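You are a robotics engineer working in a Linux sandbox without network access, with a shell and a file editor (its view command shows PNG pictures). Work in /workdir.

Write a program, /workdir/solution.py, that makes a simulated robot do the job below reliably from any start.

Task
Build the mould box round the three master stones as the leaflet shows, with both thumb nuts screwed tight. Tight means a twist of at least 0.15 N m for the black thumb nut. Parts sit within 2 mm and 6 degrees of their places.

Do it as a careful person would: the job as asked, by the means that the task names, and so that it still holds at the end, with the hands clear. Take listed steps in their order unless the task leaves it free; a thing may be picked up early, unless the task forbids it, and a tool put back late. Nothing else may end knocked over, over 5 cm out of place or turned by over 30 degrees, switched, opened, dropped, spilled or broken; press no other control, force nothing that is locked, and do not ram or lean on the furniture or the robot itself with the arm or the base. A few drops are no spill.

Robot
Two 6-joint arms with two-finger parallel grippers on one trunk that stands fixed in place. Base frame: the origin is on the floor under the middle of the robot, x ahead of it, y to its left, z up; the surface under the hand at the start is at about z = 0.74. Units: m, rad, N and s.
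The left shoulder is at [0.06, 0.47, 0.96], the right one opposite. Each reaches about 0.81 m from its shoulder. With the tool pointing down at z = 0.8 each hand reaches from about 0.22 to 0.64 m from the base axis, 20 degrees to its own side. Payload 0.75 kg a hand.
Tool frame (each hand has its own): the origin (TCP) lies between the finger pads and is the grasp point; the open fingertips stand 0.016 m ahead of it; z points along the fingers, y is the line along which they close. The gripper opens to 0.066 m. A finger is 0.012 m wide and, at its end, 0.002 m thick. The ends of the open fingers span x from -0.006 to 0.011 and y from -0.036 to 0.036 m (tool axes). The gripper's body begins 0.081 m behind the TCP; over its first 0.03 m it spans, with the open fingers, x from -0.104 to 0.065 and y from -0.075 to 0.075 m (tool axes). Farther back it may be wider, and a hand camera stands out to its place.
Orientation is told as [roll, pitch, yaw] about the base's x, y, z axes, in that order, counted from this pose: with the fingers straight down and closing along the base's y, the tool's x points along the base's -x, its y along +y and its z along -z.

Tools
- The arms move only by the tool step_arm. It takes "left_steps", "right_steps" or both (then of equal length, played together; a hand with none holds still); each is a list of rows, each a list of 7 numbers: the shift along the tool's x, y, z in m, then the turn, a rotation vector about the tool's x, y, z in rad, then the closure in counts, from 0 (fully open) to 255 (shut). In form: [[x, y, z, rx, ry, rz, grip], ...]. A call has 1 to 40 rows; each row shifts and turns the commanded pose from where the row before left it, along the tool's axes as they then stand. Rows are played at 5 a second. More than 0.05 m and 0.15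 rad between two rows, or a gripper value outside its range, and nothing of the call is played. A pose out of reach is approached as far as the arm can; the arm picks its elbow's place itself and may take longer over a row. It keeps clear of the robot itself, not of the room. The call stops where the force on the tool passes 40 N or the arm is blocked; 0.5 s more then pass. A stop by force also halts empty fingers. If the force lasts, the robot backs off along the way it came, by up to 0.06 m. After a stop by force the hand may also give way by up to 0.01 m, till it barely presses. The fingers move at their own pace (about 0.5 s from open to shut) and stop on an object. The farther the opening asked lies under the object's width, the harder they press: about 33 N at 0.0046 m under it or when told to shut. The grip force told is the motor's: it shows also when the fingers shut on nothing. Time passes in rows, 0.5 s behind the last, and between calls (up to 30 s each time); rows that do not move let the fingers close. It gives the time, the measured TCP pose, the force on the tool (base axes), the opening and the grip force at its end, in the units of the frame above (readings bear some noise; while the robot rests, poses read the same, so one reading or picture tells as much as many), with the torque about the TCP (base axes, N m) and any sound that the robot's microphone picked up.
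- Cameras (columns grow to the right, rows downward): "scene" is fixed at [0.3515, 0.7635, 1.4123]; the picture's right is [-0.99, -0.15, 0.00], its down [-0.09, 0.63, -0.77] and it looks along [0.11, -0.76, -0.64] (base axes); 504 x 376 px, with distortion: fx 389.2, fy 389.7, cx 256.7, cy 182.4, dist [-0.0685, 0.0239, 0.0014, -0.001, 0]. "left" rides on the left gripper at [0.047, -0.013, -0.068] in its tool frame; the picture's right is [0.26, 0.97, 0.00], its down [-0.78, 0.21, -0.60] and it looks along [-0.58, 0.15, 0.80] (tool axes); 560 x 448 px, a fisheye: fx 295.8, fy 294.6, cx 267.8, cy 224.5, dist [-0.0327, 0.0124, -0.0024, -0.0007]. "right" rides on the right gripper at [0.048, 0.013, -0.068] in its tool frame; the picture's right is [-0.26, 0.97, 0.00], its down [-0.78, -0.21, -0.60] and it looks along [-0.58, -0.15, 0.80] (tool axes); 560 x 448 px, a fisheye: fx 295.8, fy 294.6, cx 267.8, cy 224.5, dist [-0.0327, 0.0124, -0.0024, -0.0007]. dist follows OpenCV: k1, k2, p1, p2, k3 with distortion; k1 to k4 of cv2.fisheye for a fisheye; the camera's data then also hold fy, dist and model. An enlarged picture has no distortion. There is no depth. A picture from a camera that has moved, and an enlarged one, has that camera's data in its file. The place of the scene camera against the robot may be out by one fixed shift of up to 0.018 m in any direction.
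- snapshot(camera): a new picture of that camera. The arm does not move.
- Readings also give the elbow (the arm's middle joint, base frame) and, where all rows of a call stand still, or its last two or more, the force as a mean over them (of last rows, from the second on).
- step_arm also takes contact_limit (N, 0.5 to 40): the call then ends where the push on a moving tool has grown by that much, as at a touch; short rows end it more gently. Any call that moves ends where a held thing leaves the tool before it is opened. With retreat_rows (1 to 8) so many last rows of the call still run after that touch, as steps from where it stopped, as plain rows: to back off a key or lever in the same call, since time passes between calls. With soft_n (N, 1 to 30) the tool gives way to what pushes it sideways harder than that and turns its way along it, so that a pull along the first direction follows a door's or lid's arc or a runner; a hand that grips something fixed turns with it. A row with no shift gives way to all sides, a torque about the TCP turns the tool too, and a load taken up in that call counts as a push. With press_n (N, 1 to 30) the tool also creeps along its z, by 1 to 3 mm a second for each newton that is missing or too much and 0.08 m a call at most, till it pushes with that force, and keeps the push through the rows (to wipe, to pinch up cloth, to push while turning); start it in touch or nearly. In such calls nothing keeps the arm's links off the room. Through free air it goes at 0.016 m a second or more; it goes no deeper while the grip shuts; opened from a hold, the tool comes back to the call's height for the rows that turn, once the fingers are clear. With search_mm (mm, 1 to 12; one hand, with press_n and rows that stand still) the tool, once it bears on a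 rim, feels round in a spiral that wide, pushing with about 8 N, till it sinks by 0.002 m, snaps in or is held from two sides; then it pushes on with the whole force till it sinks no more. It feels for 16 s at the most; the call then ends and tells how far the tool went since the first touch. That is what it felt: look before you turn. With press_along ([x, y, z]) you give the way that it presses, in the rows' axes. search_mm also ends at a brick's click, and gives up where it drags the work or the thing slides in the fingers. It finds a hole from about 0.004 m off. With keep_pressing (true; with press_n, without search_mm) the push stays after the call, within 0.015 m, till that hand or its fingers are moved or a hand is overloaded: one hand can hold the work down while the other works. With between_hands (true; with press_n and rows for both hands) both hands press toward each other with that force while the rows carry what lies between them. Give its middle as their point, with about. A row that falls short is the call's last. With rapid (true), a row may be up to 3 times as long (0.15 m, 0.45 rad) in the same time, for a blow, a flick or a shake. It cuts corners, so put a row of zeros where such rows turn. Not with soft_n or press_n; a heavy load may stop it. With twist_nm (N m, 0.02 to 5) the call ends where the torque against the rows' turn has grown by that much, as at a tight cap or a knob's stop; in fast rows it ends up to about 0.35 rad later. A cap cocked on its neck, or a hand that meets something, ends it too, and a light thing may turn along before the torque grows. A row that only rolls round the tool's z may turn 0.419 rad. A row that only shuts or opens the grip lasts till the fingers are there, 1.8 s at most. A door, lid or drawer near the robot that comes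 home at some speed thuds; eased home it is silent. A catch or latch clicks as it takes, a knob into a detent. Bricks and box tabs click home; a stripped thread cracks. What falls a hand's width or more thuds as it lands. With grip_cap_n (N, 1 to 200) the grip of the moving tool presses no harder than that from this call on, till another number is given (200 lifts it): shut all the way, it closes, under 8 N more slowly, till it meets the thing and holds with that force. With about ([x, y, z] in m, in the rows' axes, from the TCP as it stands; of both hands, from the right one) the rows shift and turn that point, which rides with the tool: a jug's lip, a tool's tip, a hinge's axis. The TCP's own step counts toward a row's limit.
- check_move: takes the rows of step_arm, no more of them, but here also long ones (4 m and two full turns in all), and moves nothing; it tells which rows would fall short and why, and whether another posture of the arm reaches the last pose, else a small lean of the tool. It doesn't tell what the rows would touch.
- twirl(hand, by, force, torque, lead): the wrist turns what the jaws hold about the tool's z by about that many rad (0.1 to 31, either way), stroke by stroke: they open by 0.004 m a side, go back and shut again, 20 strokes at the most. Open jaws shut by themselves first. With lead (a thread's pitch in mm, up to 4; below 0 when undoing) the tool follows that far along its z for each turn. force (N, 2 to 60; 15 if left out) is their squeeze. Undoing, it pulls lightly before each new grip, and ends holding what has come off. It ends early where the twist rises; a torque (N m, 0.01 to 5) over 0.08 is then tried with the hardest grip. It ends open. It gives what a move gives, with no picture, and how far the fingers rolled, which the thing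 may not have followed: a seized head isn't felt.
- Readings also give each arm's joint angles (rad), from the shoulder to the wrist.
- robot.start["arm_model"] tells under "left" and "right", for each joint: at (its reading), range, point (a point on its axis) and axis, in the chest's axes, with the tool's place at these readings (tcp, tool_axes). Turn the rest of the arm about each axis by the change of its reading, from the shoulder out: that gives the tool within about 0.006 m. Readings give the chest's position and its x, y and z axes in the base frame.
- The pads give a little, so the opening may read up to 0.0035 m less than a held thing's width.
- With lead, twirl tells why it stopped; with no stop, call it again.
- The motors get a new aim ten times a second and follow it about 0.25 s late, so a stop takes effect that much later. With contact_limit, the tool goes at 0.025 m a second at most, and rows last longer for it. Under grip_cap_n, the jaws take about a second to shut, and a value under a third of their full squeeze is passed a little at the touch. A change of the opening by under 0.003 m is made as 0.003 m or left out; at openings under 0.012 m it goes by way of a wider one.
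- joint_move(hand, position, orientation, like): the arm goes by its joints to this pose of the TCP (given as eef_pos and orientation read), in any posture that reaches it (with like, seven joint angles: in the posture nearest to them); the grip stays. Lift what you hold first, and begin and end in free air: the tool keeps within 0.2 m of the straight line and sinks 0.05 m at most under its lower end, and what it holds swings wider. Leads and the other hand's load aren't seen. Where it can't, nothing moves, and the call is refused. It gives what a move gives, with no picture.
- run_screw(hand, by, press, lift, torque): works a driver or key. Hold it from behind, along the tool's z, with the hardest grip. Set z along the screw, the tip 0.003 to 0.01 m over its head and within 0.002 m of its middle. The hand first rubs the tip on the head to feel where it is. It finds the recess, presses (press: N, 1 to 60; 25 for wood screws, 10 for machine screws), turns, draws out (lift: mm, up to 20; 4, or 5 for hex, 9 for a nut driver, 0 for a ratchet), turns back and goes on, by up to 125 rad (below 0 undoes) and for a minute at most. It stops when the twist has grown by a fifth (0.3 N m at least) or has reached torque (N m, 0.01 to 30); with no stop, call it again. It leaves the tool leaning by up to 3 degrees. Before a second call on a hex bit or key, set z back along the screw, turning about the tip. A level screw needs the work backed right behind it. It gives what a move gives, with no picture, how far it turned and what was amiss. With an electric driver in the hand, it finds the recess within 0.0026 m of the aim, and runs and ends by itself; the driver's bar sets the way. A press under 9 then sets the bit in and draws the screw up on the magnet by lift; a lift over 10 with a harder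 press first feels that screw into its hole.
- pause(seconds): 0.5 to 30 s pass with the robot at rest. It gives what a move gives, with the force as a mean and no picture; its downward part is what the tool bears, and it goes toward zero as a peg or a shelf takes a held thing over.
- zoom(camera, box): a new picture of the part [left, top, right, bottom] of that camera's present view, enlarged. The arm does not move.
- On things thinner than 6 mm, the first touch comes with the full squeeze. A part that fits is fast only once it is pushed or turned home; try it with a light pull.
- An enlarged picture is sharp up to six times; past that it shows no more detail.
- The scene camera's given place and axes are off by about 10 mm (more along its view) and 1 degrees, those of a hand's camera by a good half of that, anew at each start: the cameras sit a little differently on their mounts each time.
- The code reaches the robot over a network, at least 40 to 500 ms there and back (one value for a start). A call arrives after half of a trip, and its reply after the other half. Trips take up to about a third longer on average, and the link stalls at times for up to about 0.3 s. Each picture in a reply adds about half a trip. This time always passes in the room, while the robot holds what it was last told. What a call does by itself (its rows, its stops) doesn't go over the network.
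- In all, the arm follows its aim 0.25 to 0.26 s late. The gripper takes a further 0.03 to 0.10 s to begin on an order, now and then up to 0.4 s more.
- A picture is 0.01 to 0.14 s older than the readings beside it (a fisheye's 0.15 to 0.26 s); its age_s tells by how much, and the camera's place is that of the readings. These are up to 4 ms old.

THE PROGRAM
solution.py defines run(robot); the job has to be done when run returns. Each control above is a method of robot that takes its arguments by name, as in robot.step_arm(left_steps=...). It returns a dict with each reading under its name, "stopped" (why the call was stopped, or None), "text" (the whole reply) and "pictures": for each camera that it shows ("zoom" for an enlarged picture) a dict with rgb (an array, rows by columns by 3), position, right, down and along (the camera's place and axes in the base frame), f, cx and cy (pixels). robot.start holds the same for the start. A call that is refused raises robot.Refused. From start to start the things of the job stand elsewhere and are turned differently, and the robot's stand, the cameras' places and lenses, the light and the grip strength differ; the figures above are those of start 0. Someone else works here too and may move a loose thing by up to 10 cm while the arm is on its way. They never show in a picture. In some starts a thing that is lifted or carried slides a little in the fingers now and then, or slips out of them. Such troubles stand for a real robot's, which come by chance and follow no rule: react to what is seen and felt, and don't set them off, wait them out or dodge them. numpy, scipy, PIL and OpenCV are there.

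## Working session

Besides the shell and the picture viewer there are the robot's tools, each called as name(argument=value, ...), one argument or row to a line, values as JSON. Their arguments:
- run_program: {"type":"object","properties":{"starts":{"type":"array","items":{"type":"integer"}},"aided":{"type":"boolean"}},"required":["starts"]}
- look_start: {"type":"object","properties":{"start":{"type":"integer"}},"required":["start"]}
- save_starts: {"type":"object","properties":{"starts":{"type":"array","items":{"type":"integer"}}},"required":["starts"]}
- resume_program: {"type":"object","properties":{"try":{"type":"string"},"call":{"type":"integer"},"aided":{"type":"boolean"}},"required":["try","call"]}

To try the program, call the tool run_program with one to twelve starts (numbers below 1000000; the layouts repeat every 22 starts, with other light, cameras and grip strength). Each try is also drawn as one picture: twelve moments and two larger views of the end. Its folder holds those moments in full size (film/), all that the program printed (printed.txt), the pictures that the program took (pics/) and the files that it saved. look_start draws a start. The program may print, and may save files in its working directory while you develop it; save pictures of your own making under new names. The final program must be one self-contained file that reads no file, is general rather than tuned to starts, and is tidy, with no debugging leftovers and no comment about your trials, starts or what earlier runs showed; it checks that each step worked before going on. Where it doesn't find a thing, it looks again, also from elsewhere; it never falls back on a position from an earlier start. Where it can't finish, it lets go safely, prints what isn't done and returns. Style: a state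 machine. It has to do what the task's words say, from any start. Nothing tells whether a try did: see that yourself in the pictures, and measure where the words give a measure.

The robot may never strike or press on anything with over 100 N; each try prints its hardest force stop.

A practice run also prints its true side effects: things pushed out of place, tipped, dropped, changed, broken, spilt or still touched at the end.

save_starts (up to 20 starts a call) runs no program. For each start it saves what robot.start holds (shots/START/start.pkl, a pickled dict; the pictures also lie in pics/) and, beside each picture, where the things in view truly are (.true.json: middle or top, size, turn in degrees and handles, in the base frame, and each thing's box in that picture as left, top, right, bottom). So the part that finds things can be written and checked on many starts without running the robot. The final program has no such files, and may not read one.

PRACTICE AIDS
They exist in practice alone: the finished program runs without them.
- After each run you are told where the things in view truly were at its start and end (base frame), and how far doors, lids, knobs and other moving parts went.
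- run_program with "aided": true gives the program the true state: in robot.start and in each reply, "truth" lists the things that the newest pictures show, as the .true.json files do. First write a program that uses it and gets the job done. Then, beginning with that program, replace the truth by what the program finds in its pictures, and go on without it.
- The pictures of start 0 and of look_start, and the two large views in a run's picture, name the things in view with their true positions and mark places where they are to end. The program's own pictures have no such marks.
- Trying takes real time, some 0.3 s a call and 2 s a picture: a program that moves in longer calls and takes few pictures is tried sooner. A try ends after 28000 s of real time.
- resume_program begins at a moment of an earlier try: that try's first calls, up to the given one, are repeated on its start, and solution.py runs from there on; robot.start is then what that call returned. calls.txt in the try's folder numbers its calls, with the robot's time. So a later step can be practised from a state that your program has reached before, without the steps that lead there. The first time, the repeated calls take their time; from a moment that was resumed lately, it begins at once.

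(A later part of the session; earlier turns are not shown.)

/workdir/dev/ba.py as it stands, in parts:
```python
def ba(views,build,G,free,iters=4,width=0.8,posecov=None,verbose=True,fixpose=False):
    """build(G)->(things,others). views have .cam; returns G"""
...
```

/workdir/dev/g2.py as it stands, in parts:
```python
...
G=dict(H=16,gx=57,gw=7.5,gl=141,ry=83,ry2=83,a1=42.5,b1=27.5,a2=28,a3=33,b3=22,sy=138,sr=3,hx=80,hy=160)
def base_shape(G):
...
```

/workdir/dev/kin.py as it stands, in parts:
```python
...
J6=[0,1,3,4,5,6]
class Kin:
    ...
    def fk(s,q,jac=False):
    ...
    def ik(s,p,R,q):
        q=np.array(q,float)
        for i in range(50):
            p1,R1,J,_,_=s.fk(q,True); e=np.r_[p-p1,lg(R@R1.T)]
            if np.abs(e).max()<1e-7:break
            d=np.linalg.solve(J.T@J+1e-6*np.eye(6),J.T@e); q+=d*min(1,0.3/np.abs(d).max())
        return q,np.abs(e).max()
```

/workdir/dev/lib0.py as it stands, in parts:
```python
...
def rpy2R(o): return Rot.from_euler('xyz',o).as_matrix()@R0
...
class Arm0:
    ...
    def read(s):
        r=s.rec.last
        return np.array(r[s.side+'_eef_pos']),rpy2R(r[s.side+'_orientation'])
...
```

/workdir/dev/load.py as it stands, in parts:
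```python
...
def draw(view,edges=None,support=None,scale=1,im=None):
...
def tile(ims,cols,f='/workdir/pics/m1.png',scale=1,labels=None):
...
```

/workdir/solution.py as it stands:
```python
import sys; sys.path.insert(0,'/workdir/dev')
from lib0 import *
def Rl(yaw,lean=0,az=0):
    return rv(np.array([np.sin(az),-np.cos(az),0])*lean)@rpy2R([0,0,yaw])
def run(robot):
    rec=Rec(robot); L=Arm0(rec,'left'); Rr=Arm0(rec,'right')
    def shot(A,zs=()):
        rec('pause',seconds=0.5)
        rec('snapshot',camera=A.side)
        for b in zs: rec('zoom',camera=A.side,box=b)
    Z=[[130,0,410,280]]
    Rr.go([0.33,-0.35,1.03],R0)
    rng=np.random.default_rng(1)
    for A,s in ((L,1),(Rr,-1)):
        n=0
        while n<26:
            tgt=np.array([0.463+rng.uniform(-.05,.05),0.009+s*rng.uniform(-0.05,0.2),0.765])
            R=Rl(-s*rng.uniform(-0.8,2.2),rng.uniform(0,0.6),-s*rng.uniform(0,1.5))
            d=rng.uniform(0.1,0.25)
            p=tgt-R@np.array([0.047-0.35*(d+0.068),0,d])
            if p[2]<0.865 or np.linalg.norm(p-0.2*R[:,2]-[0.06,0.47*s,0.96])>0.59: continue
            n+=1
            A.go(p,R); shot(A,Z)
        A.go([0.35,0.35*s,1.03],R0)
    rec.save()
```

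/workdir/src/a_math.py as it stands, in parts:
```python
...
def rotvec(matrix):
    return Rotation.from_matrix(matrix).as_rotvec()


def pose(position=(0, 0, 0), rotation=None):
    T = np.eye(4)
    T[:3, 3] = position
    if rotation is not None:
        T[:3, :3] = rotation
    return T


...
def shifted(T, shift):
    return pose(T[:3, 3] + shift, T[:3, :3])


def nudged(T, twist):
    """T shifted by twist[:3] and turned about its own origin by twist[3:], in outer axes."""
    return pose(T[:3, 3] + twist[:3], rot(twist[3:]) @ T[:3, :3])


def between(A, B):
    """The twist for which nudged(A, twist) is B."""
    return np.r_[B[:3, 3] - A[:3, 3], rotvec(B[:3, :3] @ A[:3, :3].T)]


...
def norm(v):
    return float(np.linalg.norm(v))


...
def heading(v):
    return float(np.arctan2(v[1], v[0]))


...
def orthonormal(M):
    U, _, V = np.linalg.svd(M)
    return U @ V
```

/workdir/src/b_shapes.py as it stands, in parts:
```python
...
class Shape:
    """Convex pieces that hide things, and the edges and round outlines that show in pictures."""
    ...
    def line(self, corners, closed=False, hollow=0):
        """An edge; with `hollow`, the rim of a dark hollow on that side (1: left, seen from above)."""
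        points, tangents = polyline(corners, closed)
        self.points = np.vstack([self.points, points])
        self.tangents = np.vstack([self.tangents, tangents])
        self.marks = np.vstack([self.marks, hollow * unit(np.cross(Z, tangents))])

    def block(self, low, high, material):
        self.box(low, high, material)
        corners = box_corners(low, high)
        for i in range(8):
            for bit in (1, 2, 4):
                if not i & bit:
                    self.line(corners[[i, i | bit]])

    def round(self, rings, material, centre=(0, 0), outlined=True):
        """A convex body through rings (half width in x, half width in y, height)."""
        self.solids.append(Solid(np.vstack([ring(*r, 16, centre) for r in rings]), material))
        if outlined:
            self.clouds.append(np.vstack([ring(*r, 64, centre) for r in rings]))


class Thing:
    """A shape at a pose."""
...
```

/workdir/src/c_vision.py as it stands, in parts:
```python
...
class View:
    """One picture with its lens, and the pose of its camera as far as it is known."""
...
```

View /workdir/pics/m1.png

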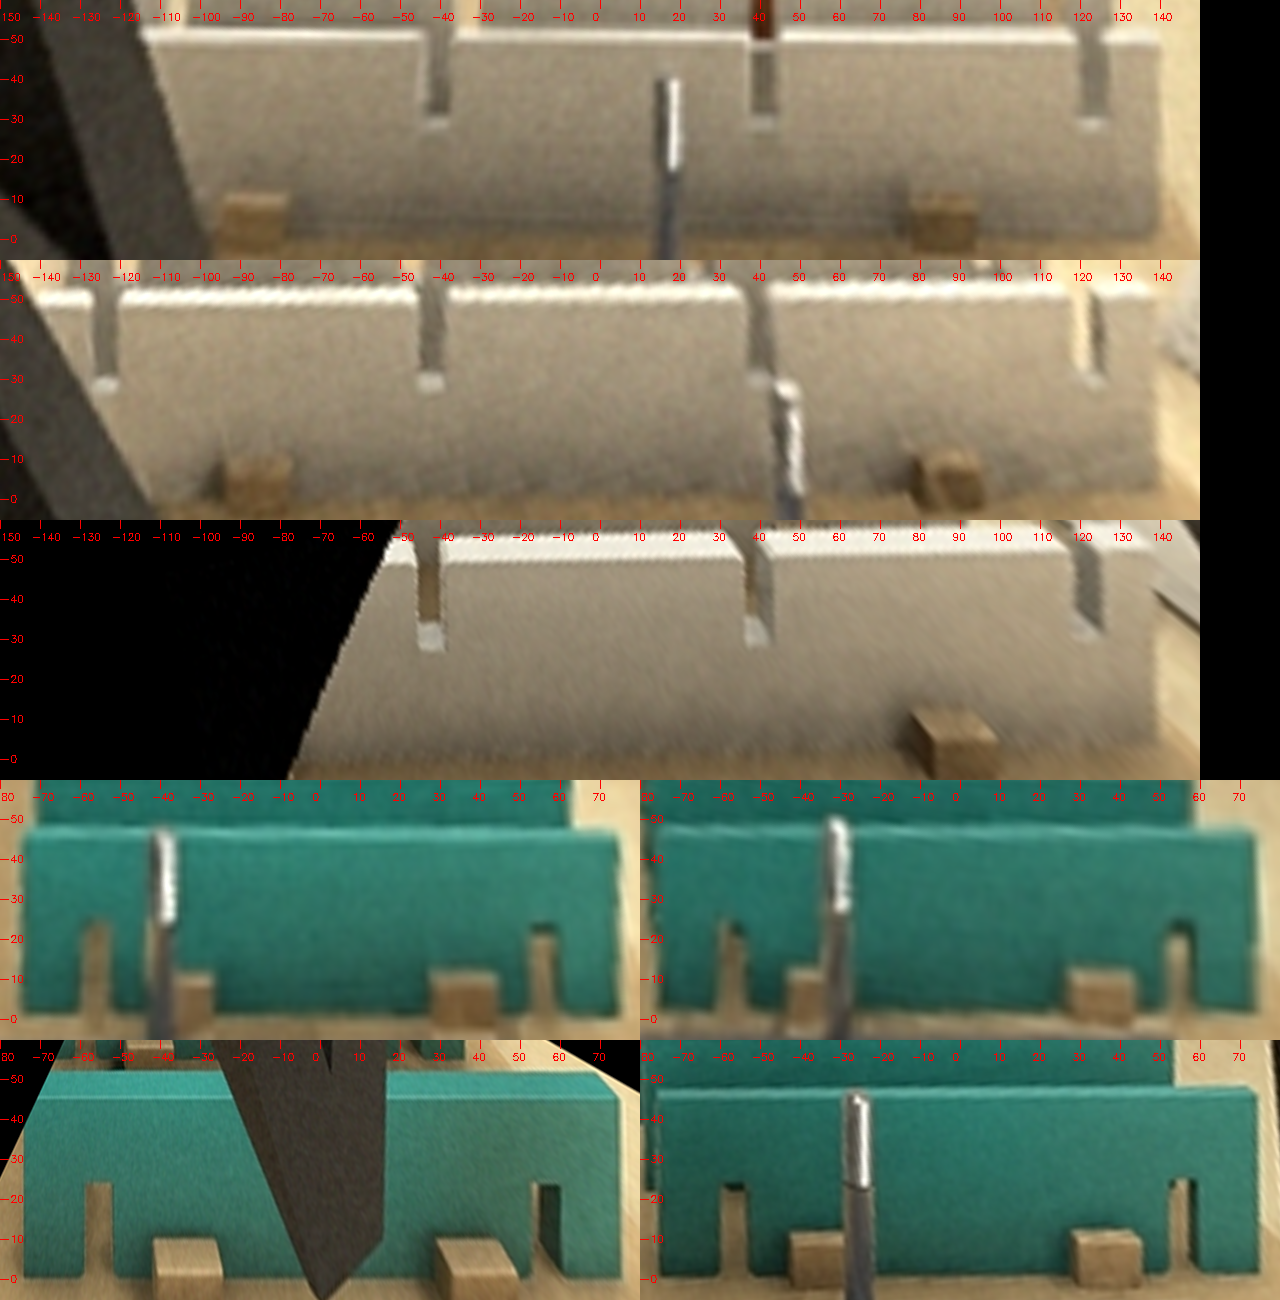

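```bash
cd /workdir/dev; cat > g5.py <<'E'
from g2 import *
exec(open('/workdir/dev/ba.py').read())
G.update(H=15,gx=56.2,gw=7.3,gl=140.7,ry=82,ry2=82,a1=42.8,b1=27.5,a2=28.1,a3=33.3,b3=22.3,
  n1=41,n2=123,nw=7.2,nd=22.3,cn=56,cw=7.2,cd=23,ly1=205,ly2=250,lx=-20,cx=40,cy1=-205,cy2=-252,cy3=-299,cy4=-346,bx=-20,bz=9,
  rl=85,rc=36,rw=8,rh=12,rg=3.7,rt=5,sh=57,th=3.01,lh=50,ch=45)
def wall(L,Ht,notches,w,d,mat,up,th):
    s=Shape(); ch=1*MM; sg=1 if up else -1
    prof=[(-L,-Ht),(L,-Ht),(L,Ht)]; cuts=[-L]
    for n in sorted(notches)[::-1]:
        prof+=[(n+w/2,Ht),(n+w/2,Ht-d),(n-w/2,Ht-d),(n-w/2,Ht)]
    prof+=[(-L,Ht)]
    for y in(-th,th): s.line([[x,y,z*sg] for x,z in prof],True)
    for x,z in prof: s.line([[x,-th,z*sg],[x,th,z*sg]])
    for n in sorted(notches): cuts+=[n-w/2,n+w/2]
    cuts+=[L]
    s.box([-L,-th,-Ht*sg],[L,th,(Ht-d)*sg],mat)
    for a,b in zip(cuts[::2],cuts[1::2]): s.box([a,-th,(Ht-d-MM)*sg],[b,th,Ht*sg],mat)
    return s
def build(G):
    g={k:v*MM for k,v in G.items()}; T0=pose([0,0,0.764]); H=g['H']
    b=base_shape(G); b.solids=b.solids[:1]
    for sg in(1,-1):
        b.round([(g['sr'],g['sr'],0),(g['sr'],g['sr'],g['sh']-MM),(g['sr']-MM,g['sr']-MM,g['sh'])],BLACK,(0,sg*g['sy']))
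    th=[Thing(b,T0)]
    lw=wall(.14,g['lh']/2,[-g['n2'],-g['n1'],g['n1'],g['n2']],g['nw'],g['nd'],WHITE,True,g['th'])
    cw=wall(.075,g['ch']/2,[-g['cn'],g['cn']],g['cw'],g['cd'],TEAL,False,g['th'])
    th+=[Thing(lw,T0@pose([g['lx'],g[k],g['lh']/2-H])) for k in('ly1','ly2')]
    th+=[Thing(cw,T0@pose([g['cx'],g[k],g['ch']/2-H])) for k in('cy1','cy2','cy3','cy4')]
    bd=Shape(); bd.block([g['bx']-.15,-.4,-H-g['bz']],[g['bx']+.15,.4,-H],WOOD)
    for x0,r,ks in((g['lx'],g['rl'],('ly1','ly2')),(g['cx'],g['rc'],('cy1','cy2','cy3','cy4'))):
        for k in ks:
            for sx in(1,-1):
                for sy in(1,-1):
                    ys=sorted([g[k]+sy*g['rg'],g[k]+sy*(g['rg']+g['rt'])])
                    bd.block([x0+sx*r-g['rw'],ys[0],-H],[x0+sx*r+g['rw'],ys[1],g['rh']-H],WOOD)
    th.append(Thing(bd,T0))
    return th,[]
if __name__=='__main__':
    D=pickle.load(open('/workdir/dev/g3.pkl','rb'))
    for o in D:
        o['v']=View(o['pic'],shifted(o['cam'],-Z*MM)); o['v'].blind=o['vb']; o['z']=View(o['zoom'],shifted(o['zcam'],-Z*MM)); o['z'].blind=o['zb']
    free=['H','gx','gw','gl','ry','ry2','a1','b1','a2','a3','b3','n1','n2','nw','nd','cn','cw','cd','ly1','ly2','lx','cx','cy1','cy2','cy3','cy4','bx','rl','rc','rw','rh','sy','sr','th','lh','ch']
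    G1=ba([o['v'] for o in D],build,G,free,6)
    for o in D: o['z'].cam=o['v'].cam
    G2=ba([o['z'] for o in D],build,G1,free,5)
    for o in D: o['cam']=o['v'].cam;o['zcam']=o['z'].cam;o['info']=o['v'].info
    d=np.array([between(o['cam'],o['zcam']) for o in D])*[1e3,1e3,1e3,57,57,57]; print(np.median(d,0),np.median(np.abs(d),0))
    tile([draw(o[k],o[k].edges,o[k].support) for o in D[3::17] for k in 'vz'],3)
    for o in D: del o['v'],o['z']
    pickle.dump((D,G2),open('/workdir/dev/g5.pkl','wb'))
E
time python3 g5.py
```

```text
0 [0.667 0.828] 1.9469665241715768
1 [0.706 0.507] 0.9474053057198658
2 [0.707 0.485] 0.35339392397931657
3 [0.673 0.395] 0.4192467406003624
4 [0.646 0.313] 0.12600418515225337
5 [0.649 0.306] 0.17736201247221745
{'H': 14.24, 'gx': 56.14, 'gw': 7.06, 'gl': 140.66, 'ry': 82.0, 'ry2': 81.8, 'a1': 42.39, 'b1': 27.61, 'a2': 27.97, 'a3': 32.84, 'b3': 22.28, 'n1': 40.97, 'n2': 123.03, 'nw': 7.02, 'nd': 21.94, 'cn': 56.2, 'cw': 8.38, 'cd': 23.7, 'ly1': 205.23, 'ly2': 250.39, 'lx': -20.54, 'cx': 40.1, 'cy1': -205.61, 'cy2': -252.97, 'cy3': -300.29, 'cy4': -347.67, 'bx': -20.2, 'rl': 85.74, 'rc': 35.17, 'rw': 7.81, 'rh': 10.82, 'sy': 134.53, 'sr': 2.74, 'th': 3.06, 'lh': 49.34, 'ch': 43.89}
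sd [0.067 0.017 0.025 0.086 0.054 0.06  0.072 0.055 0.039 0.081 0.06  0.065 0.09  0.096 0.149 0.123 0.241 0.507 0.042 0.059 0.06  0.073 0.059 0.091 0.136 0.203 0.141 0.12  0.102 0.083 0.113 0.052 0.035
 0.012 0.075 0.086]
0 [0.654 0.809] 0.714255889657543
1 [0.675 0.557] 0.15595051411456184
2 [0.629 0.424] 0.2562712025285686
3 [0.59  0.342] 0.24961720114425143
4 [0.597 0.325] 0.16854979464379455
{'H': 14.78, 'gx': 56.22, 'gw': 7.11, 'gl': 140.69, 'ry': 82.24, 'ry2': 81.77, 'a1': 42.59, 'b1': 27.31, 'a2': 28.01, 'a3': 33.35, 'b3': 22.44, 'n1': 41.03, 'n2': 123.21, 'nw': 6.79, 'nd': 21.84, 'cn': 56.21, 'cw': 8.0, 'cd': 23.92, 'ly1': 205.32, 'ly2': 250.54, 'lx': -20.44, 'cx': 40.27, 'cy1': -205.6, 'cy2': -253.01, 'cy3': -300.39, 'cy4': -347.64, 'bx': -20.18, 'rl': 85.94, 'rc': 35.17, 'rw': 7.81, 'rh': 11.13, 'sy': 134.51, 'sr': 2.89, 'th': 2.99, 'lh': 49.52, 'ch': 44.63}
sd [0.04  0.009 0.013 0.041 0.027 0.03  0.039 0.025 0.02  0.042 0.028 0.034 0.048 0.046 0.083 0.085 0.163 0.344 0.024 0.035 0.034 0.048 0.035 0.057 0.126 0.213 0.051 0.055 0.06  0.045 0.077 0.027 0.019
 0.005 0.048 0.062]
[ 0.22   0.083 -0.044 -0.014  0.09  -0.059] [0.323 0.315 0.353 0.061 0.128 0.067]
real	0m40.552s
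user	1m4.888s
sys	0m0.933s
```

View /workdir/pics/m1.png

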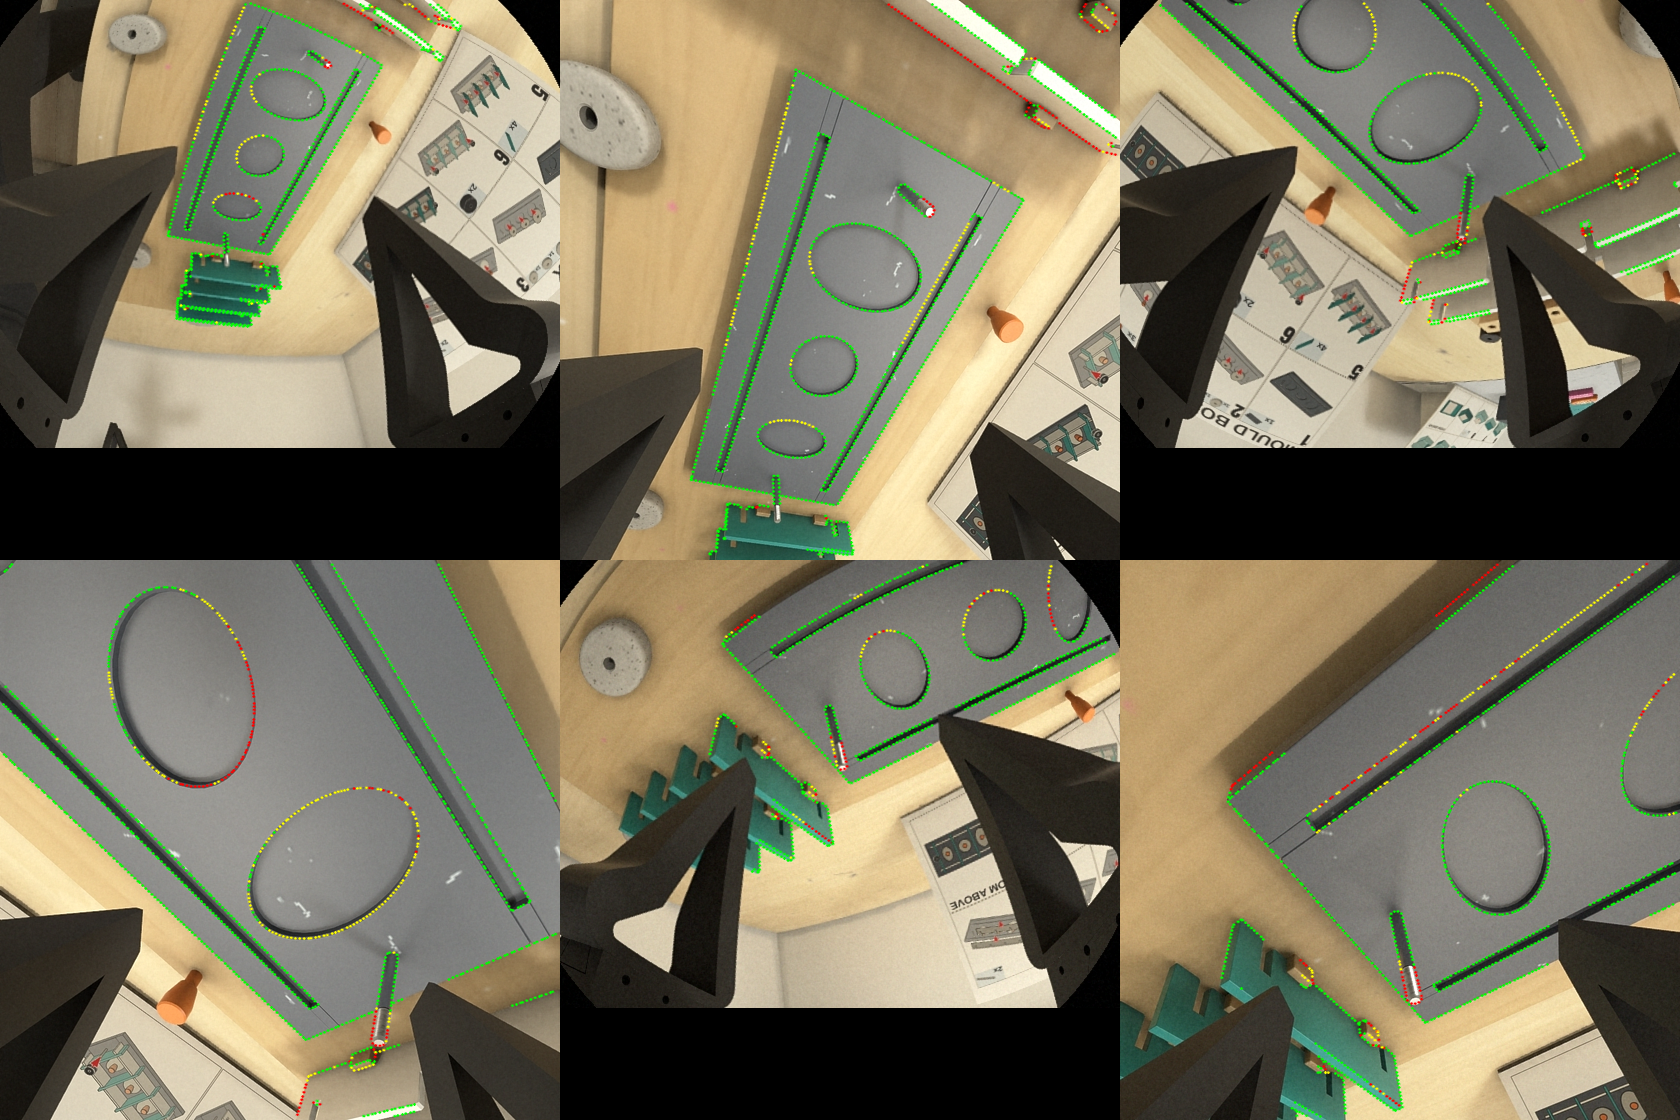

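```bash
cd /workdir/dev; cat > k1.py <<'E'
exec(open('/workdir/dev/load.py').read())
from kin import Kin,J6
from lib0 import rpy2R
from scipy.optimize import least_squares
D,G=pickle.load(open('/workdir/dev/g5.pkl','rb'))
start=pickle.load(open('/workdir/shots/4/start.pkl','rb'))
U=np.array([1e3,1e3,1e3,57.3,57.3,57.3])
for side in('left','right'):
    K=Kin(start,side); data=[]; qprev=None
    for o in D:
        if o['side']!=side: continue
        rd=o['rd']; Tr=pose(rd[side+'_eef_pos'],rpy2R(rd[side+'_orientation'])); v=View(o['pic'])
        data.append([np.array(rd[side+'_joint angles'])[J6],Tr,v.told,shifted(o['cam'],[0.463,0.009,0]),o['sc'][0],np.array(rd[side+'_force'])])
    Ms=[inv(d[1])@d[2] for d in data]
    M=pose(np.mean([m[:3,3] for m in Ms],0),orthonormal(np.mean([m[:3,:3] for m in Ms],0)))
    print(side,'mount',M[:3].round(4).tolist(),np.std([between(M,m) for m in Ms],0)*U)
    print('fk-read',np.std([between(pose(*K.fk(d[0])),d[1]) for d in data],0)*U,np.mean([between(pose(*K.fk(d[0])),d[1]) for d in data],0)*U)
    for d in data:
        T=d[2]@inv(M); d[0]=K.ik(T[:3,3],T[:3,:3],d[0])[0]
    prev=np.array(start[side+'_joint angles'])[J6]
    for d in data: d.append(np.sign(d[0]-prev)); prev=d[0]
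    data=[d for d in data if d[4]>0.5]
    print('raw',np.mean([between(d[2],d[3]) for d in data],0)*U,np.std([between(d[2],d[3]) for d in data],0)*U)
    def grav(q):
        p,R,J,P,A=K.fk(q,True)
        ms=[(1,0.8,(P[1]+P[2])/2+0.2*(P[2]-P[1])),(2,0.3,P[2]+0.35*(P[4]-P[2])),(3,0.4,P[2]+0.85*(P[4]-P[2])),(4,0.12,P[4]+0.04*R[:,2]),(5,0.7,p-0.11*R[:,2]+0.01*R[:,0])]
        return np.array([sum(A[j]@np.cross(c-P[j],[0,0,-9.81*m]) for k,m,c in ms if k>=j) for j in range(6)])
    taus=[grav(d[0]) for d in data]
    for name,use in(('off',[]),('off+grav',['g']),('off+grav+sign',['g','s']),('off+grav+dir',['g','d']),('off+grav+scale',['g','k']),('off+grav+ecc',['g','e']),('all',['g','s','e','L'])):
        def pred(x,d,tau):
            q=d[0]+x[:6]
            if 'g' in use: q=q+x[12:18]*tau
            if 's' in use: q=q+x[18:24]*np.tanh(tau/0.03)
            if 'd' in use: q=q+x[18:24]*d[6]
            if 'k' in use: q=q+x[18:24]*d[0]
            if 'e' in use: q=q+x[24:30]*np.sin(d[0])+x[30:36]*np.cos(d[0])
            return nudged(pose(*K.fk(q)),np.r_[x[36:39],0,0,0])@nudged(M,x[6:12])
        def res(x): return np.r_[np.concatenate([between(pred(x,d,t),d[3])*U/[1,1,1,.2,.2,.2] for d,t in zip(data,taus)]),x[:6]/.05,x[6:9]/.005,x[9:12]/.012,x[12:36]/0.05,x[36:]/0.001]
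        s=least_squares(res,np.zeros(39),loss='soft_l1'); x=s.x
        r=np.array([between(pred(x,d,t),d[3])*U for d,t in zip(data,taus)])
        print(name,'rms',np.sqrt((r**2).mean(0)),'\n    off',x[:6]*1e3,'mount',x[6:12]*U,'\n    g',x[12:18]*1e3,'s',x[18:24]*1e3,'e',x[24:36]*1e3 if 'e' in use else '',x[36:]*1e3)
E
python3 k1.py
```

```text
left mount [[0.2554, -0.775, -0.5781, 0.0469], [0.9668, 0.2054, 0.1517, -0.0122], [0.0012, -0.5977, 0.8017, -0.0688]] [0.348 0.531 0.261 0.072 0.07  0.032]
fk-read [0.344 0.294 0.302 0.061 0.062 0.056] [-0.058 -0.1   -0.054 -0.017  0.004  0.006]
raw [-2.023 -6.578 -2.329  2.208 -1.679 -0.154] [1.491 1.035 1.395 0.676 0.607 0.783]
off rms [0.661 0.61  0.625 0.088 0.131 0.089] 
    off [ 16.7     5.511  -2.202 -64.383   3.174  36.617] mount [-1.473 -1.518  0.908  0.033  0.111 -0.07 ] 
    g [ 0.  0. -0. -0.  0.  0.] s [-0. -0. -0.  0. -0.  0.] e  [-1.812 -3.855 -0.107]
off+grav rms [0.651 0.622 0.621 0.092 0.127 0.089] 
    off [ 16.716   6.067  -5.023 -64.472   3.069  36.651] mount [-1.472 -1.5    0.903  0.033  0.105 -0.07 ] 
    g [-0.    -0.084  0.849  2.684 -0.105  4.38 ] s [ 0. -0. -0. -0. -0. -0.] e  [-1.799 -3.879 -0.065]
off+grav+sign rms [0.657 0.61  0.622 0.094 0.126 0.089] 
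    off [ 16.819   3.024  -2.325 -64.455   3.031  36.713] mount [-1.469 -1.501  0.904  0.031  0.104 -0.07 ] 
    g [-0.    -0.077  0.727  4.185 -4.193 -1.561] s [-0.     3.024 -2.325 -0.197  0.737  0.469] e  [-1.765 -3.847 -0.069]
off+grav+dir rms [0.617 0.607 0.621 0.085 0.124 0.088] 
    off [ 16.67    8.926  -6.516 -64.482   3.261  36.568] mount [-1.209 -1.496  0.658  0.037  0.115 -0.071] 
    g [-0.    -0.262  0.675  1.369 -0.966  1.293] s [-0.831  0.441  0.328 -0.469  0.06  -1.067] e  [-2.021 -3.697 -0.085]
off+grav+scale rms [0.606 0.549 0.613 0.089 0.126 0.078] 
    off [ 14.937  -0.121 -23.579 -64.45    9.136  36.583] mount [-1.634 -1.444  1.624  0.034  0.087 -0.07 ] 
    g [  0.      0.733   3.799  -2.435 -13.006 -20.242] s [ 2.614 -0.103  4.297 -3.767 -2.429 -1.051] e  [-1.899 -3.779 -0.096]
off+grav+ecc rms [0.582 0.519 0.606 0.083 0.126 0.081] 
    off [  4.65   -6.95  -21.26  -66.444   7.936  36.396] mount [-1.635 -1.4    1.535  0.04   0.078 -0.07 ] 
    g [ -0.     -0.053   6.615  -4.716 -17.067 -19.174] s [-0. -0.  0.  0. -0. -0.] e [10.251  7.86  -5.783 -4.868 -3.305 -1.401  7.418 10.553 -5.016  1.92   2.74   0.335] [-1.951 -3.825 -0.026]
all rms [0.564 0.533 0.603 0.081 0.124 0.08 ] 
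    off [  4.348  -4.07  -11.292 -66.422  11.389  36.434] mount [-1.616 -1.396  1.589  0.039  0.08  -0.071] 
    g [  0.      0.214   6.725   5.195 -19.265  -0.483] s [ -0.     -4.07  -11.292  -0.501   0.656  -3.531] e [10.124  6.756 -5.839 -4.551 -5.811 -2.911  8.11  10.622 -5.46   1.826  0.688  0.377] [-2.035 -3.697 -0.11 ]
right mount [[-0.2559, -0.7758, -0.5768, 0.0476], [0.9667, -0.2044, -0.1539, 0.0122], [0.0015, -0.597, 0.8023, -0.0681]] [0.326 0.208 0.152 0.051 0.096 0.04 ]
fk-read [0.309 0.268 0.355 0.065 0.049 0.084] [-0.006 -0.051 -0.171  0.003  0.011 -0.03 ]
raw [-3.094 -0.901 -0.739 -1.567 -1.516  2.164] [5.331 1.812 2.524 0.096 0.218 0.234]
off rms [0.354 0.614 0.57  0.073 0.088 0.07 ] 
    off [  9.63    7.355  -8.69  -32.97    3.396 -19.715] mount [ 3.379 -4.777 -1.505  0.126 -0.024  0.004] 
    g [ 0.  0. -0.  0.  0.  0.] s [ 0.  0. -0. -0. -0.  0.] e  [-2.03   2.161  0.33 ]
off+grav rms [0.37  0.573 0.563 0.086 0.08  0.07 ] 
    off [ 10.364   5.806   1.61  -33.212   4.643 -18.979] mount [ 3.333 -4.74  -1.409  0.127 -0.029  0.006] 
    g [ 0.     0.215 -2.946  2.01  -6.484 -5.056] s [ 0.  0. -0. -0.  0.  0.] e  [-1.818  1.897  0.318]
off+grav+sign rms [0.389 0.555 0.558 0.089 0.078 0.067] 
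    off [ 10.574   2.888   0.946 -33.236   3.605 -18.823] mount [ 3.333 -4.754 -1.416  0.136 -0.028  0.007] 
    g [ 0.     0.227 -3.053  4.516 -9.488  0.359] s [-0.     2.888  0.946 -0.33   1.584 -0.458] e  [-1.764  1.828  0.309]
off+grav+dir rms [0.329 0.589 0.534 0.088 0.076 0.066] 
    off [ 10.086   4.383  -0.012 -33.112   4.315 -19.371] mount [ 3.359 -4.731 -1.258  0.136 -0.024  0.005] 
    g [ 0.     0.359 -2.461  4.313 -2.678 -4.621] s [0.137 0.013 0.531 0.463 0.752 0.063] e  [-1.889  2.     0.304]
off+grav+scale rms [0.316 0.577 0.487 0.08  0.074 0.07 ] 
    off [ 11.321 -10.005 -14.335 -33.181   4.682 -18.729] mount [ 3.29  -4.681 -1.202  0.138 -0.021  0.006] 
    g [  0.      3.582  -2.163   2.248 -10.558 -13.709] s [ -0.799 -13.868   6.184   0.08    1.767  -0.282] e  [-2.234  1.195  0.518]
off+grav+ecc rms [0.308 0.581 0.478 0.083 0.071 0.057] 
    off [  9.926 -15.731  -9.243 -33.933   8.729 -19.952] mount [ 3.265 -4.673 -1.193  0.134 -0.031  0.003] 
    g [  0.      2.809  -0.883  -1.029 -11.761 -14.197] s [-0.  0.  0.  0.  0.  0.] e [ 0.132 -6.562  0.597 -1.485 -1.168  0.312  0.97   8.747 -7.002  0.694 -2.703  2.075] [-2.18   1.244  0.571]
all rms [0.318 0.593 0.469 0.084 0.069 0.047] 
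    off [ 10.14   -9.918  -4.474 -33.875  13.686 -19.937] mount [ 3.263 -4.689 -1.165  0.139 -0.033  0.003] 
    g [  0.      3.099  -0.916  -0.16  -13.015   0.738] s [-0.    -9.918 -4.474 -0.143  2.267 -2.125] e [-0.063 -6.884 -0.139 -2.384 -5.867 -0.445  1.071 11.192 -7.187  0.558 -7.56   2.375] [-2.185  1.163  0.469]
```

```bash
cd /workdir; cat > src/d_kin.py <<'E'

# ---------------------------------------------------------------- the arms' geometry

SIDES = ("left", "right")
USED_JOINTS = [0, 1, 3, 4, 5, 6]


def about_y(a):
    c, s = np.cos(a), np.sin(a)
    return np.array([[c, 0, s], [0, 1, 0], [-s, 0, c]])


def about_z(a):
    c, s = np.cos(a), np.sin(a)
    return np.array([[c, -s, 0], [s, c, 0], [0, 0, 1]])


class Linkage:
    """Waist, shoulder, elbow and a three-joint wrist; every angle counts about +z or +y when upright."""

    def __init__(self, start, side):
        model = start["arm_model"][side]
        points = np.array(model["point"], float)[USED_JOINTS]
        axes = np.array(model["axis"], float)[USED_JOINTS]
        self.signs = np.array([1.0, 1, 1, 1, 1, 1])
        self.signs[[0, 3, 5]] = np.sign(axes[0, 2])
        self.limits = np.sort(np.array(model["range"], float)[USED_JOINTS] * self.signs[:, None], axis=1)
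        self.shoulder = points[1] + np.round(start["chest position"], 3)
        at = np.array(model["at"], float)[USED_JOINTS] * self.signs
        self.upper = (about_z(at[0]) @ about_y(at[1])).T @ (points[2] - points[1]) * [1, 0, 1]
        self.forearm = norm(points[4] - points[2])
        self.hand = norm(np.array(model["tcp"]) - points[4])

    def frames(self, q):
        """Tool pose, and a point on each joint's axis with that axis."""
        waist = about_z(q[0])
        fore = waist @ about_y(q[1] + q[2])
        rolled = fore @ about_z(q[3])
        R = rolled @ about_y(q[4]) @ about_z(q[5])
        elbow = self.shoulder + waist @ about_y(q[1]) @ self.upper
        wrist = elbow + fore[:, 2] * self.forearm
        points = np.array([self.shoulder, self.shoulder, elbow, wrist, wrist, wrist])
        axes = np.array([Z, waist[:, 1], waist[:, 1], fore[:, 2], rolled[:, 1], R[:, 2]])
        return pose(wrist + R[:, 2] * self.hand, R), points, axes

    def forward(self, q):
        return self.frames(q)[0]

    def jacobian(self, q):
        T, points, axes = self.frames(q)
        return np.vstack([np.cross(axes, T[:3, 3] - points).T, axes.T])

    def inverse(self, T):
        """Joint angles with the elbow up, or None where the wrist can't get there."""
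        reach = T[:3, 3] - T[:3, 2] * self.hand - self.shoulder
        upper, span = norm(self.upper), norm(reach)
        cosine = (span ** 2 - upper ** 2 - self.forearm ** 2) / (2 * upper * self.forearm)
        if abs(cosine) > 1:
            return None
        bend, crank = np.arccos(cosine), np.arctan2(self.upper[0], self.upper[2])
        lead = np.arctan2(self.forearm * np.sin(bend), upper + self.forearm * cosine)
        q0 = heading(reach)
        q1 = np.arctan2(np.hypot(reach[0], reach[1]), reach[2]) - lead - crank
        q2 = bend + crank
        W = (about_z(q0) @ about_y(q1 + q2)).T @ T[:3, :3]
        return np.array([q0, q1, q2, np.arctan2(W[1, 2], W[0, 2]), np.arccos(np.clip(W[2, 2], -1, 1)),
                         np.arctan2(W[2, 1], -W[2, 0])])

    def weight_torque(self, q):
        """Rough torque of the arm's own weight on each joint."""
        T, points, axes = self.frames(q)
        masses = [(1, 0.8, 0.3 * points[1] + 0.7 * points[2]), (2, 0.7, 0.35 * points[2] + 0.65 * points[4]),
                  (4, 0.8, T[:3, 3] - 0.12 * T[:3, 2])]
        torque = np.zeros(6)
        for last, mass, centre in masses:
            torque[:last + 1] += (axes * np.cross(centre - points, -9.81 * mass * Z)).sum(1)[:last + 1]
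        return torque


def read_pose(reply, side):
    R = Rotation.from_euler("xyz", reply[side + "_orientation"]).as_matrix() @ TOOL_DOWN
    return pose(reply[side + "_eef_pos"], R)

E
cat > dev/build.py <<'E'
import sys,glob
# usage: build.py [experiment file]  -> solution.py
parts=sorted(glob.glob('/workdir/src/[a-z]_*.py'))
txt=''.join(open(f).read().rstrip('\n')+'\n\n' for f in parts)
for f in sys.argv[1:]: txt+='\n'+open(f).read()
open('/workdir/solution.py','w').write(txt.rstrip('\n')+'\n')
E
cat > dev/e1.py <<'E'
import pickle
def run(robot):
    log=[]; rng=np.random.default_rng(0)
    K={s:Linkage(robot.start,s) for s in SIDES}; cmd={}
    for s,sg in zip(SIDES,(1,-1)):
        r=robot.joint_move(hand=s,position=[0.38,0.25*sg,0.98],orientation=[0,0,0]); cmd[s]=pose([0.38,0.25*sg,0.98],TOOL_DOWN)
    qc={s:K[s].inverse(cmd[s]) for s in SIDES}
    def go(q,n,hold):
        kw={}
        for s in SIDES:
            rows=[]
            for i in range(1,n+1):
                T=K[s].forward(qc[s]+(q[s]-qc[s])*i/n); d=inv(cmd[s])@T; cmd[s]=T
                rows.append([*map(float,d[:3,3]),*map(float,rotvec(d[:3,:3])),0])
            kw[s+'_steps']=rows+[[0,0,0,0,0,0,0]]*hold; qc[s]=q[s].copy()
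        r=robot.step_arm(**kw); log.append((dict(qc),{k:v for k,v in r.items() if k!='text'}))
        if r['stopped']: print(r['stopped'])
    for k in range(10):
        q={}
        for s,sg in zip(SIDES,(1,-1)):
            while True:
                T=pose([rng.uniform(.3,.58),sg*rng.uniform(.16,.45),rng.uniform(.93,.96)],rot([rng.uniform(-.4,.4),-rng.uniform(0,.6),0])@about_z(rng.uniform(-1,1))@TOOL_DOWN)
                q[s]=K[s].inverse(T)
                if q[s] is not None and q[s][2]>0.35 and q[s][4]>0.5:break
        go(q,25,2)
        for sign in (1,-1):
            d=np.array([.02,.04,.03,.03,.03,.03])*sign*rng.choice([-1,1],6) if sign==1 else -d
            go({s:q[s]+d for s in SIDES},2,0)
            go(qc,1,0); go(qc,1,0)
            go({s:q[s]+d*1.1 for s in SIDES},1,0)
            go({s:q[s]+d*1.2 for s in SIDES},1,2)
    pickle.dump((robot.start['arm_model'],log),open('log.pkl','wb'))
E
python3 dev/build.py dev/e1.py
```

```text
(no output)
```

run_program(
  starts=[4,1,7],
  aided=true,
)

```text
start 4: the program ran to its end; ended at 185 s after 112 calls; force stops 0; side effects: none; picture: runs/010_start4/film.png
truly, at the start (base frame, m): oval master stone middle [0.49, -0.388, 0.758], turned -89.0 degrees; orange sprue cone middle [0.581, 0.096, 0.768], turned 63.0 degrees; round master stone middle [0.337, -0.215, 0.758], turned 164.0 degrees; orange sprue cone middle [0.486, 0.303, 0.768], turned -4.0 degrees; small master stone middle [0.29, 0.109, 0.758], turned -86.0 degrees; orange sprue cone middle [0.331, 0.366, 0.768], turned 65.0 degrees; long white wall middle [0.443, 0.214, 0.774], turned 0.0 degrees; long white wall middle [0.443, 0.259, 0.774], turned 0.0 degrees; teal cross wall middle [0.503, -0.196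, 0.771], turned 0.0 degrees; teal cross wall middle [0.503, -0.243, 0.771], turned 0.0 degrees; teal cross wall middle [0.503, -0.29, 0.771], turned 0.0 degrees; teal cross wall middle [0.503, -0.337, 0.771], turned 0.0 degrees; black thumb nut middle [0.579, 0.382, 0.757], turned 52.0 degrees; black thumb nut middle [0.431, 0.404, 0.757], turned -155.0 degrees; mould box base middle [0.463, 0.009, 0.785], turned -90.0 degrees; casting work board middle [0.443, 0.009, 0.754], turned -90.0 degrees
truly, at the end (base frame, m): oval master stone middle [0.49, -0.388, 0.758], turned -89.0 degrees; orange sprue cone middle [0.581, 0.096, 0.768], turned 63.0 degrees; round master stone middle [0.337, -0.215, 0.758], turned 164.0 degrees; orange sprue cone middle [0.486, 0.303, 0.768], turned -4.0 degrees; small master stone middle [0.29, 0.109, 0.758], turned -86.0 degrees; orange sprue cone middle [0.331, 0.366, 0.768], turned 65.0 degrees; long white wall middle [0.443, 0.214, 0.774], turned 0.0 degrees; long white wall middle [0.443, 0.259, 0.774], turned 0.0 degrees; teal cross wall middle [0.503, -0.196, 0.771], turned 0.0 degrees; teal cross wall middle [0.503, -0.243, 0.771], turned 0.0 degrees; teal cross wall middle [0.503, -0.29, 0.771], turned 0.0 degrees; teal cross wall middle [0.503, -0.337, 0.771], turned 0.0 degrees; black thumb nut middle [0.579, 0.382, 0.757], turned 52.0 degrees; black thumb nut middle [0.431, 0.404, 0.757], turned -155.0 degrees; mould box base middle [0.463, 0.009, 0.785], turned -90.0 degrees; casting work board middle [0.443, 0.009, 0.754], turned -90.0 degrees

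start 1: the program ran to its end; ended at 183 s after 112 calls; force stops 0; side effects: none; picture: runs/010_start1/film.png
truly, at the start (base frame, m): oval master stone middle [0.327, -0.397, 0.757], turned 158.0 degrees; orange sprue cone middle [0.494, 0.307, 0.768], turned -130.0 degrees; round master stone middle [0.532, -0.4, 0.756], turned 63.0 degrees; orange sprue cone middle [0.543, 0.301, 0.768], turned 125.0 degrees; small master stone middle [0.354, -0.229, 0.758], turned 8.0 degrees; orange sprue cone middle [0.408, 0.285, 0.768], turned -178.0 degrees; long white wall middle [0.443, 0.214, 0.774], turned 0.0 degrees; long white wall middle [0.443, 0.259, 0.774], turned 0.0 degrees; teal cross wall middle [0.503, -0.196, 0.771], turned 0.0 degrees; teal cross wall middle [0.503, -0.243, 0.771], turned 0.0 degrees; teal cross wall middle [0.503, -0.29, 0.771], turned 0.0 degrees; teal cross wall middle [0.503, -0.337, 0.771], turned 0.0 degrees; black thumb nut middle [0.363, 0.364, 0.757], turned -143.0 degrees; black thumb nut middle [0.482, 0.379, 0.757], turned 104.0 degrees; mould box base middle [0.463, 0.009, 0.785], turned -90.0 degrees; casting work board middle [0.443, 0.009, 0.754], turned -90.0 degrees
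truly, at the end (base frame, m): oval master stone middle [0.327, -0.397, 0.757], turned 158.0 degrees; orange sprue cone middle [0.494, 0.307, 0.768], turned -130.0 degrees; round master stone middle [0.532, -0.4, 0.756], turned 63.0 degrees; orange sprue cone middle [0.543, 0.301, 0.768], turned 125.0 degrees; small master stone middle [0.354, -0.229, 0.758], turned 8.0 degrees; orange sprue cone middle [0.408, 0.285, 0.768], turned -178.0 degrees; long white wall middle [0.443, 0.214, 0.774], turned 0.0 degrees; long white wall middle [0.443, 0.259, 0.774], turned 0.0 degrees; teal cross wall middle [0.503, -0.196, 0.771], turned 0.0 degrees; teal cross wall middle [0.503, -0.243, 0.771], turned 0.0 degrees; teal cross wall middle [0.503, -0.29, 0.771], turned 0.0 degrees; teal cross wall middle [0.503, -0.337, 0.771], turned 0.0 degrees; black thumb nut middle [0.363, 0.364, 0.757], turned -143.0 degrees; black thumb nut middle [0.482, 0.379, 0.757], turned 104.0 degrees; mould box base middle [0.463, 0.009, 0.785], turned -90.0 degrees; casting work board middle [0.443, 0.009, 0.754], turned -90.0 degrees

start 7: the program ran to its end; ended at 163 s after 112 calls; force stops 0; side effects: none; picture: runs/010_start7/film.png
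truly, at the start (base frame, m): oval master stone middle [0.326, -0.295, 0.758], turned -108.0 degrees; orange sprue cone middle [0.59, 0.416, 0.759], turned -52.0 degrees; round master stone middle [0.504, -0.395, 0.757], turned 73.0 degrees; orange sprue cone middle [0.457, 0.417, 0.759], turned -82.0 degrees; small master stone middle [0.3, -0.066, 0.758], turned 134.0 degrees; orange sprue cone middle [0.535, 0.317, 0.768], turned -38.0 degrees; long white wall middle [0.443, 0.214, 0.774], turned 0.0 degrees; long white wall middle [0.443, 0.259, 0.774], turned 0.0 degrees; teal cross wall middle [0.503, -0.196, 0.771], turned 0.0 degrees; teal cross wall middle [0.503, -0.243, 0.771], turned 0.0 degrees; teal cross wall middle [0.503, -0.29, 0.771], turned 0.0 degrees; teal cross wall middle [0.503, -0.337, 0.771], turned 0.0 degrees; black thumb nut middle [0.288, 0.069, 0.755], turned 62.0 degrees; black thumb nut middle [0.354, 0.062, 0.757], turned 94.0 degrees; mould box base middle [0.463, 0.009, 0.785], turned -90.0 degrees; casting work board middle [0.443, 0.009, 0.754], turned -90.0 degrees
truly, at the end (base frame, m): oval master stone middle [0.326, -0.295, 0.758], turned -108.0 degrees; orange sprue cone middle [0.59, 0.416, 0.759], turned -52.0 degrees; round master stone middle [0.504, -0.395, 0.757], turned 73.0 degrees; orange sprue cone middle [0.457, 0.417, 0.759], turned -82.0 degrees; small master stone middle [0.3, -0.066, 0.758], turned 134.0 degrees; orange sprue cone middle [0.535, 0.317, 0.768], turned -38.0 degrees; long white wall middle [0.443, 0.214, 0.774], turned 0.0 degrees; long white wall middle [0.443, 0.259, 0.774], turned 0.0 degrees; teal cross wall middle [0.503, -0.196, 0.771], turned 0.0 degrees; teal cross wall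 middle [0.503, -0.243, 0.771], turned 0.0 degrees; teal cross wall middle [0.503, -0.29, 0.771], turned 0.0 degrees; teal cross wall middle [0.503, -0.337, 0.771], turned 0.0 degrees; black thumb nut middle [0.288, 0.069, 0.755], turned 62.0 degrees; black thumb nut middle [0.354, 0.062, 0.757], turned 94.0 degrees; mould box base middle [0.463, 0.009, 0.785], turned -90.0 degrees; casting work board middle [0.443, 0.009, 0.754], turned -90.0 degrees
```

```bash
cd /workdir/dev; cat > f1.py <<'E'
exec(open('/workdir/dev/load.py').read())
for st in (4,1,7):
    am,log=pickle.load(open(f'/workdir/runs/010_start{st}/log.pkl','rb'))
    for s in SIDES:
        K=Linkage({'arm_model':am,'chest position':[0,0,.96]},s)
        Q=np.array([np.array(r[s+'_joint angles'])[USED_JOINTS]*K.signs for c,r in log]); QP=np.array([K.inverse(read_pose(r,s)) for c,r in log]); C=np.array([c[s] for c,r in log])
        if st==4: print(K.upper,K.forearm,K.hand,K.shoulder,'joint-pose diff',(Q-QP).mean(0)*1e3,(Q-QP).std(0)*1e3)
        E=(Q-C).reshape(10,11,6)*1e3; d=np.sign(C.reshape(10,11,6)[:,1]-C.reshape(10,11,6)[:,0])
        tau=np.array([K.weight_torque(q) for q in C[::11]])
        cen=(E[:,4]+E[:,9])/2; half=(E[:,9]-E[:,4])/2*d
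        if st==4: print('by call',(((E-cen[:,None])*d[:,None]).mean(0)).T.round(1))
        print(st,s,'centre',cen.mean(0).round(1),cen.std(0).round(1),'half',half.mean(0).round(1),half.std(0).round(1))
        for j in(1,2,4):
            A=np.c_[np.ones(10),tau[:,j]]
            out=[]
            for y in(cen[:,j],half[:,j]):
                c=np.linalg.lstsq(A,y,rcond=None)[0]; out+=[c.round(2),(y-A@c).std().round(1)]
            print('     j',j,'tau',tau[:,j].min().round(2),tau[:,j].max().round(2),*out)
E
python3 f1.py
```

```text
[ 0.06 -0.    0.3 ] 0.30002276580286374 0.19971054053304246 [0.06 0.47 0.96] joint-pose diff [ 0.001  0.141 -0.188 -0.33   0.695  1.175] [0.79  0.747 0.892 1.311 1.2   1.414]
by call [[  0.9  -2.6  -1.1  -1.1  -1.9  -1.    2.4   1.3   1.    1.9   0.1]
 [  0.2 -15.9 -15.3 -15.2 -15.8 -16.1  16.8  15.6  15.2  15.8  15.6]
 [ -1.2  -7.8  -6.5  -5.8  -5.9  -5.5   7.7   5.3   4.7   5.9   6.4]
 [ -0.3  -2.3  -1.   -1.   -2.9  -0.4   4.3   2.5   2.2   2.9   2.2]
 [ -0.9  -6.   -4.6  -4.4  -4.   -2.9   5.2   4.6   4.6   4.    2.7]
 [ -0.4  -4.2  -3.5  -3.5  -1.7  -2.2   2.9   1.9   1.9   1.7  -0.2]]
4 left centre [ 0.3 15.3  9.   0.3  0.1  1.7] [1.3 5.4 2.4 3.  3.7 2.5] half [ 1.9 15.8  5.9  2.9  4.   1.7] [2.2 2.6 2.2 3.2 2.4 3.4]
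     j 1 tau 2.68 7.48 [3.44 2.7 ] 3.2 [10.57  1.18] 1.7
     j 2 tau 3.29 3.77 [-4.87  3.94] 2.3 [34.7  -8.18] 1.8
     j 4 tau 0.02 0.25 [-2.72 23.04] 3.2 [  5.27 -10.6 ] 2.3
[ 0.06 -0.    0.3 ] 0.29998176611254224 0.19972135589365497 [ 0.06 -0.47  0.96] joint-pose diff [ 0.065  0.243 -0.471  0.199  0.76  -0.97 ] [0.668 0.741 0.866 1.385 1.002 1.568]
by call [[  0.9  -3.   -2.7  -2.5  -2.4  -2.6   3.    2.    1.8   2.4   3.2]
 [ -0.9 -18.3 -17.  -16.7 -17.1 -17.9  18.3  17.   16.9  17.1  17.2]
 [ -1.3  -9.4  -8.   -7.4  -6.7  -6.1  10.8   8.8   7.9   6.7   6.9]
 [ -2.5  -4.7  -4.4  -4.2  -2.5  -2.1   3.9   1.6   1.6   2.5   2.2]
 [  0.9  -5.1  -4.4  -4.1  -2.6  -2.3   5.4   3.7   3.3   2.6   2.4]
 [ -2.4  -5.3  -5.   -5.   -3.9  -1.5   5.    4.1   4.1   3.9   4.4]]
4 right centre [ 1.  22.1  7.2 -0.  -1.  -0.2] [1.3 4.8 4.5 1.6 3.6 2.3] half [ 2.4 17.1  6.7  2.5  2.6  3.9] [1.8 3.4 4.5 2.7 2.5 3.7]
     j 1 tau 2.6 8.25 [8.19 2.2 ] 3.1 [7.54 1.52] 2.3
     j 2 tau 3.38 3.84 [-41.02  13.23] 4.2 [-3.55  2.81] 4.5
     j 4 tau 0.04 0.39 [-1.47  3.15] 3.6 [ 3.72 -6.84] 2.4
1 left centre [ 0.2 16.7  6.2 -2.   1.4  2.4] [1.6 3.6 1.2 3.1 1.8 2.4] half [ 3.5 14.5  5.9  2.   2.1  2.7] [1.9 3.7 1.8 3.4 1.8 4.3]
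     j 1 tau 2.68 7.48 [7.37 2.12] 1.0 [5.52 2.04] 1.6
     j 2 tau 3.29 3.78 [-8.65  4.23] 1.0 [-6.11  3.42] 1.8
     j 4 tau 0.02 0.25 [0.55 6.45] 1.7 [1.86 1.96] 1.8
1 right centre [-0.1 21.8  5.3  1.7  1.7 -3.2] [2.  5.8 4.4 2.8 2.  3.2] half [ 2.3 18.3  6.9  2.6  4.3  0.1] [1.3 3.1 2.7 2.1 2.7 3. ]
     j 1 tau 2.6 8.25 [1.87 3.15] 2.5 [8.81 1.5 ] 1.8
     j 2 tau 3.38 3.84 [15.18 -2.72] 4.4 [-28.05   9.59] 2.4
     j 4 tau 0.04 0.39 [ 2.1  -2.33] 2.0 [ 5.15 -5.09] 2.6
7 left centre [-0.6 16.3  7.5  0.   0.7  0.4] [1.  4.  2.4 2.9 1.7 2.5] half [ 1.  16.   6.6  2.2  4.8  0.9] [1.8 2.8 1.8 1.6 2.1 2.5]
     j 1 tau 2.68 7.48 [5.79 2.38] 1.1 [9.13 1.55] 1.1
     j 2 tau 3.29 3.78 [-29.16  10.44] 1.8 [-0.62  2.07] 1.7
     j 4 tau 0.02 0.25 [0.5  1.37] 1.7 [4.14 5.31] 2.0
7 right centre [-1.3 22.1  5.8  2.9  0.6 -4.9] [1.3 5.3 2.3 2.6 3.  2.7] half [ 2.7 19.2  4.8  2.5  3.   2.3] [1.  2.6 2.2 2.6 2.3 2.4]
     j 1 tau 2.6 8.25 [3.18 3.01] 1.7 [9.98 1.45] 1.0
     j 2 tau 3.38 3.84 [17.43 -3.18] 2.2 [39.07 -9.38] 1.8
     j 4 tau 0.04 0.39 [-1.96 16.25] 2.6 [ 3.95 -5.74] 2.2
```

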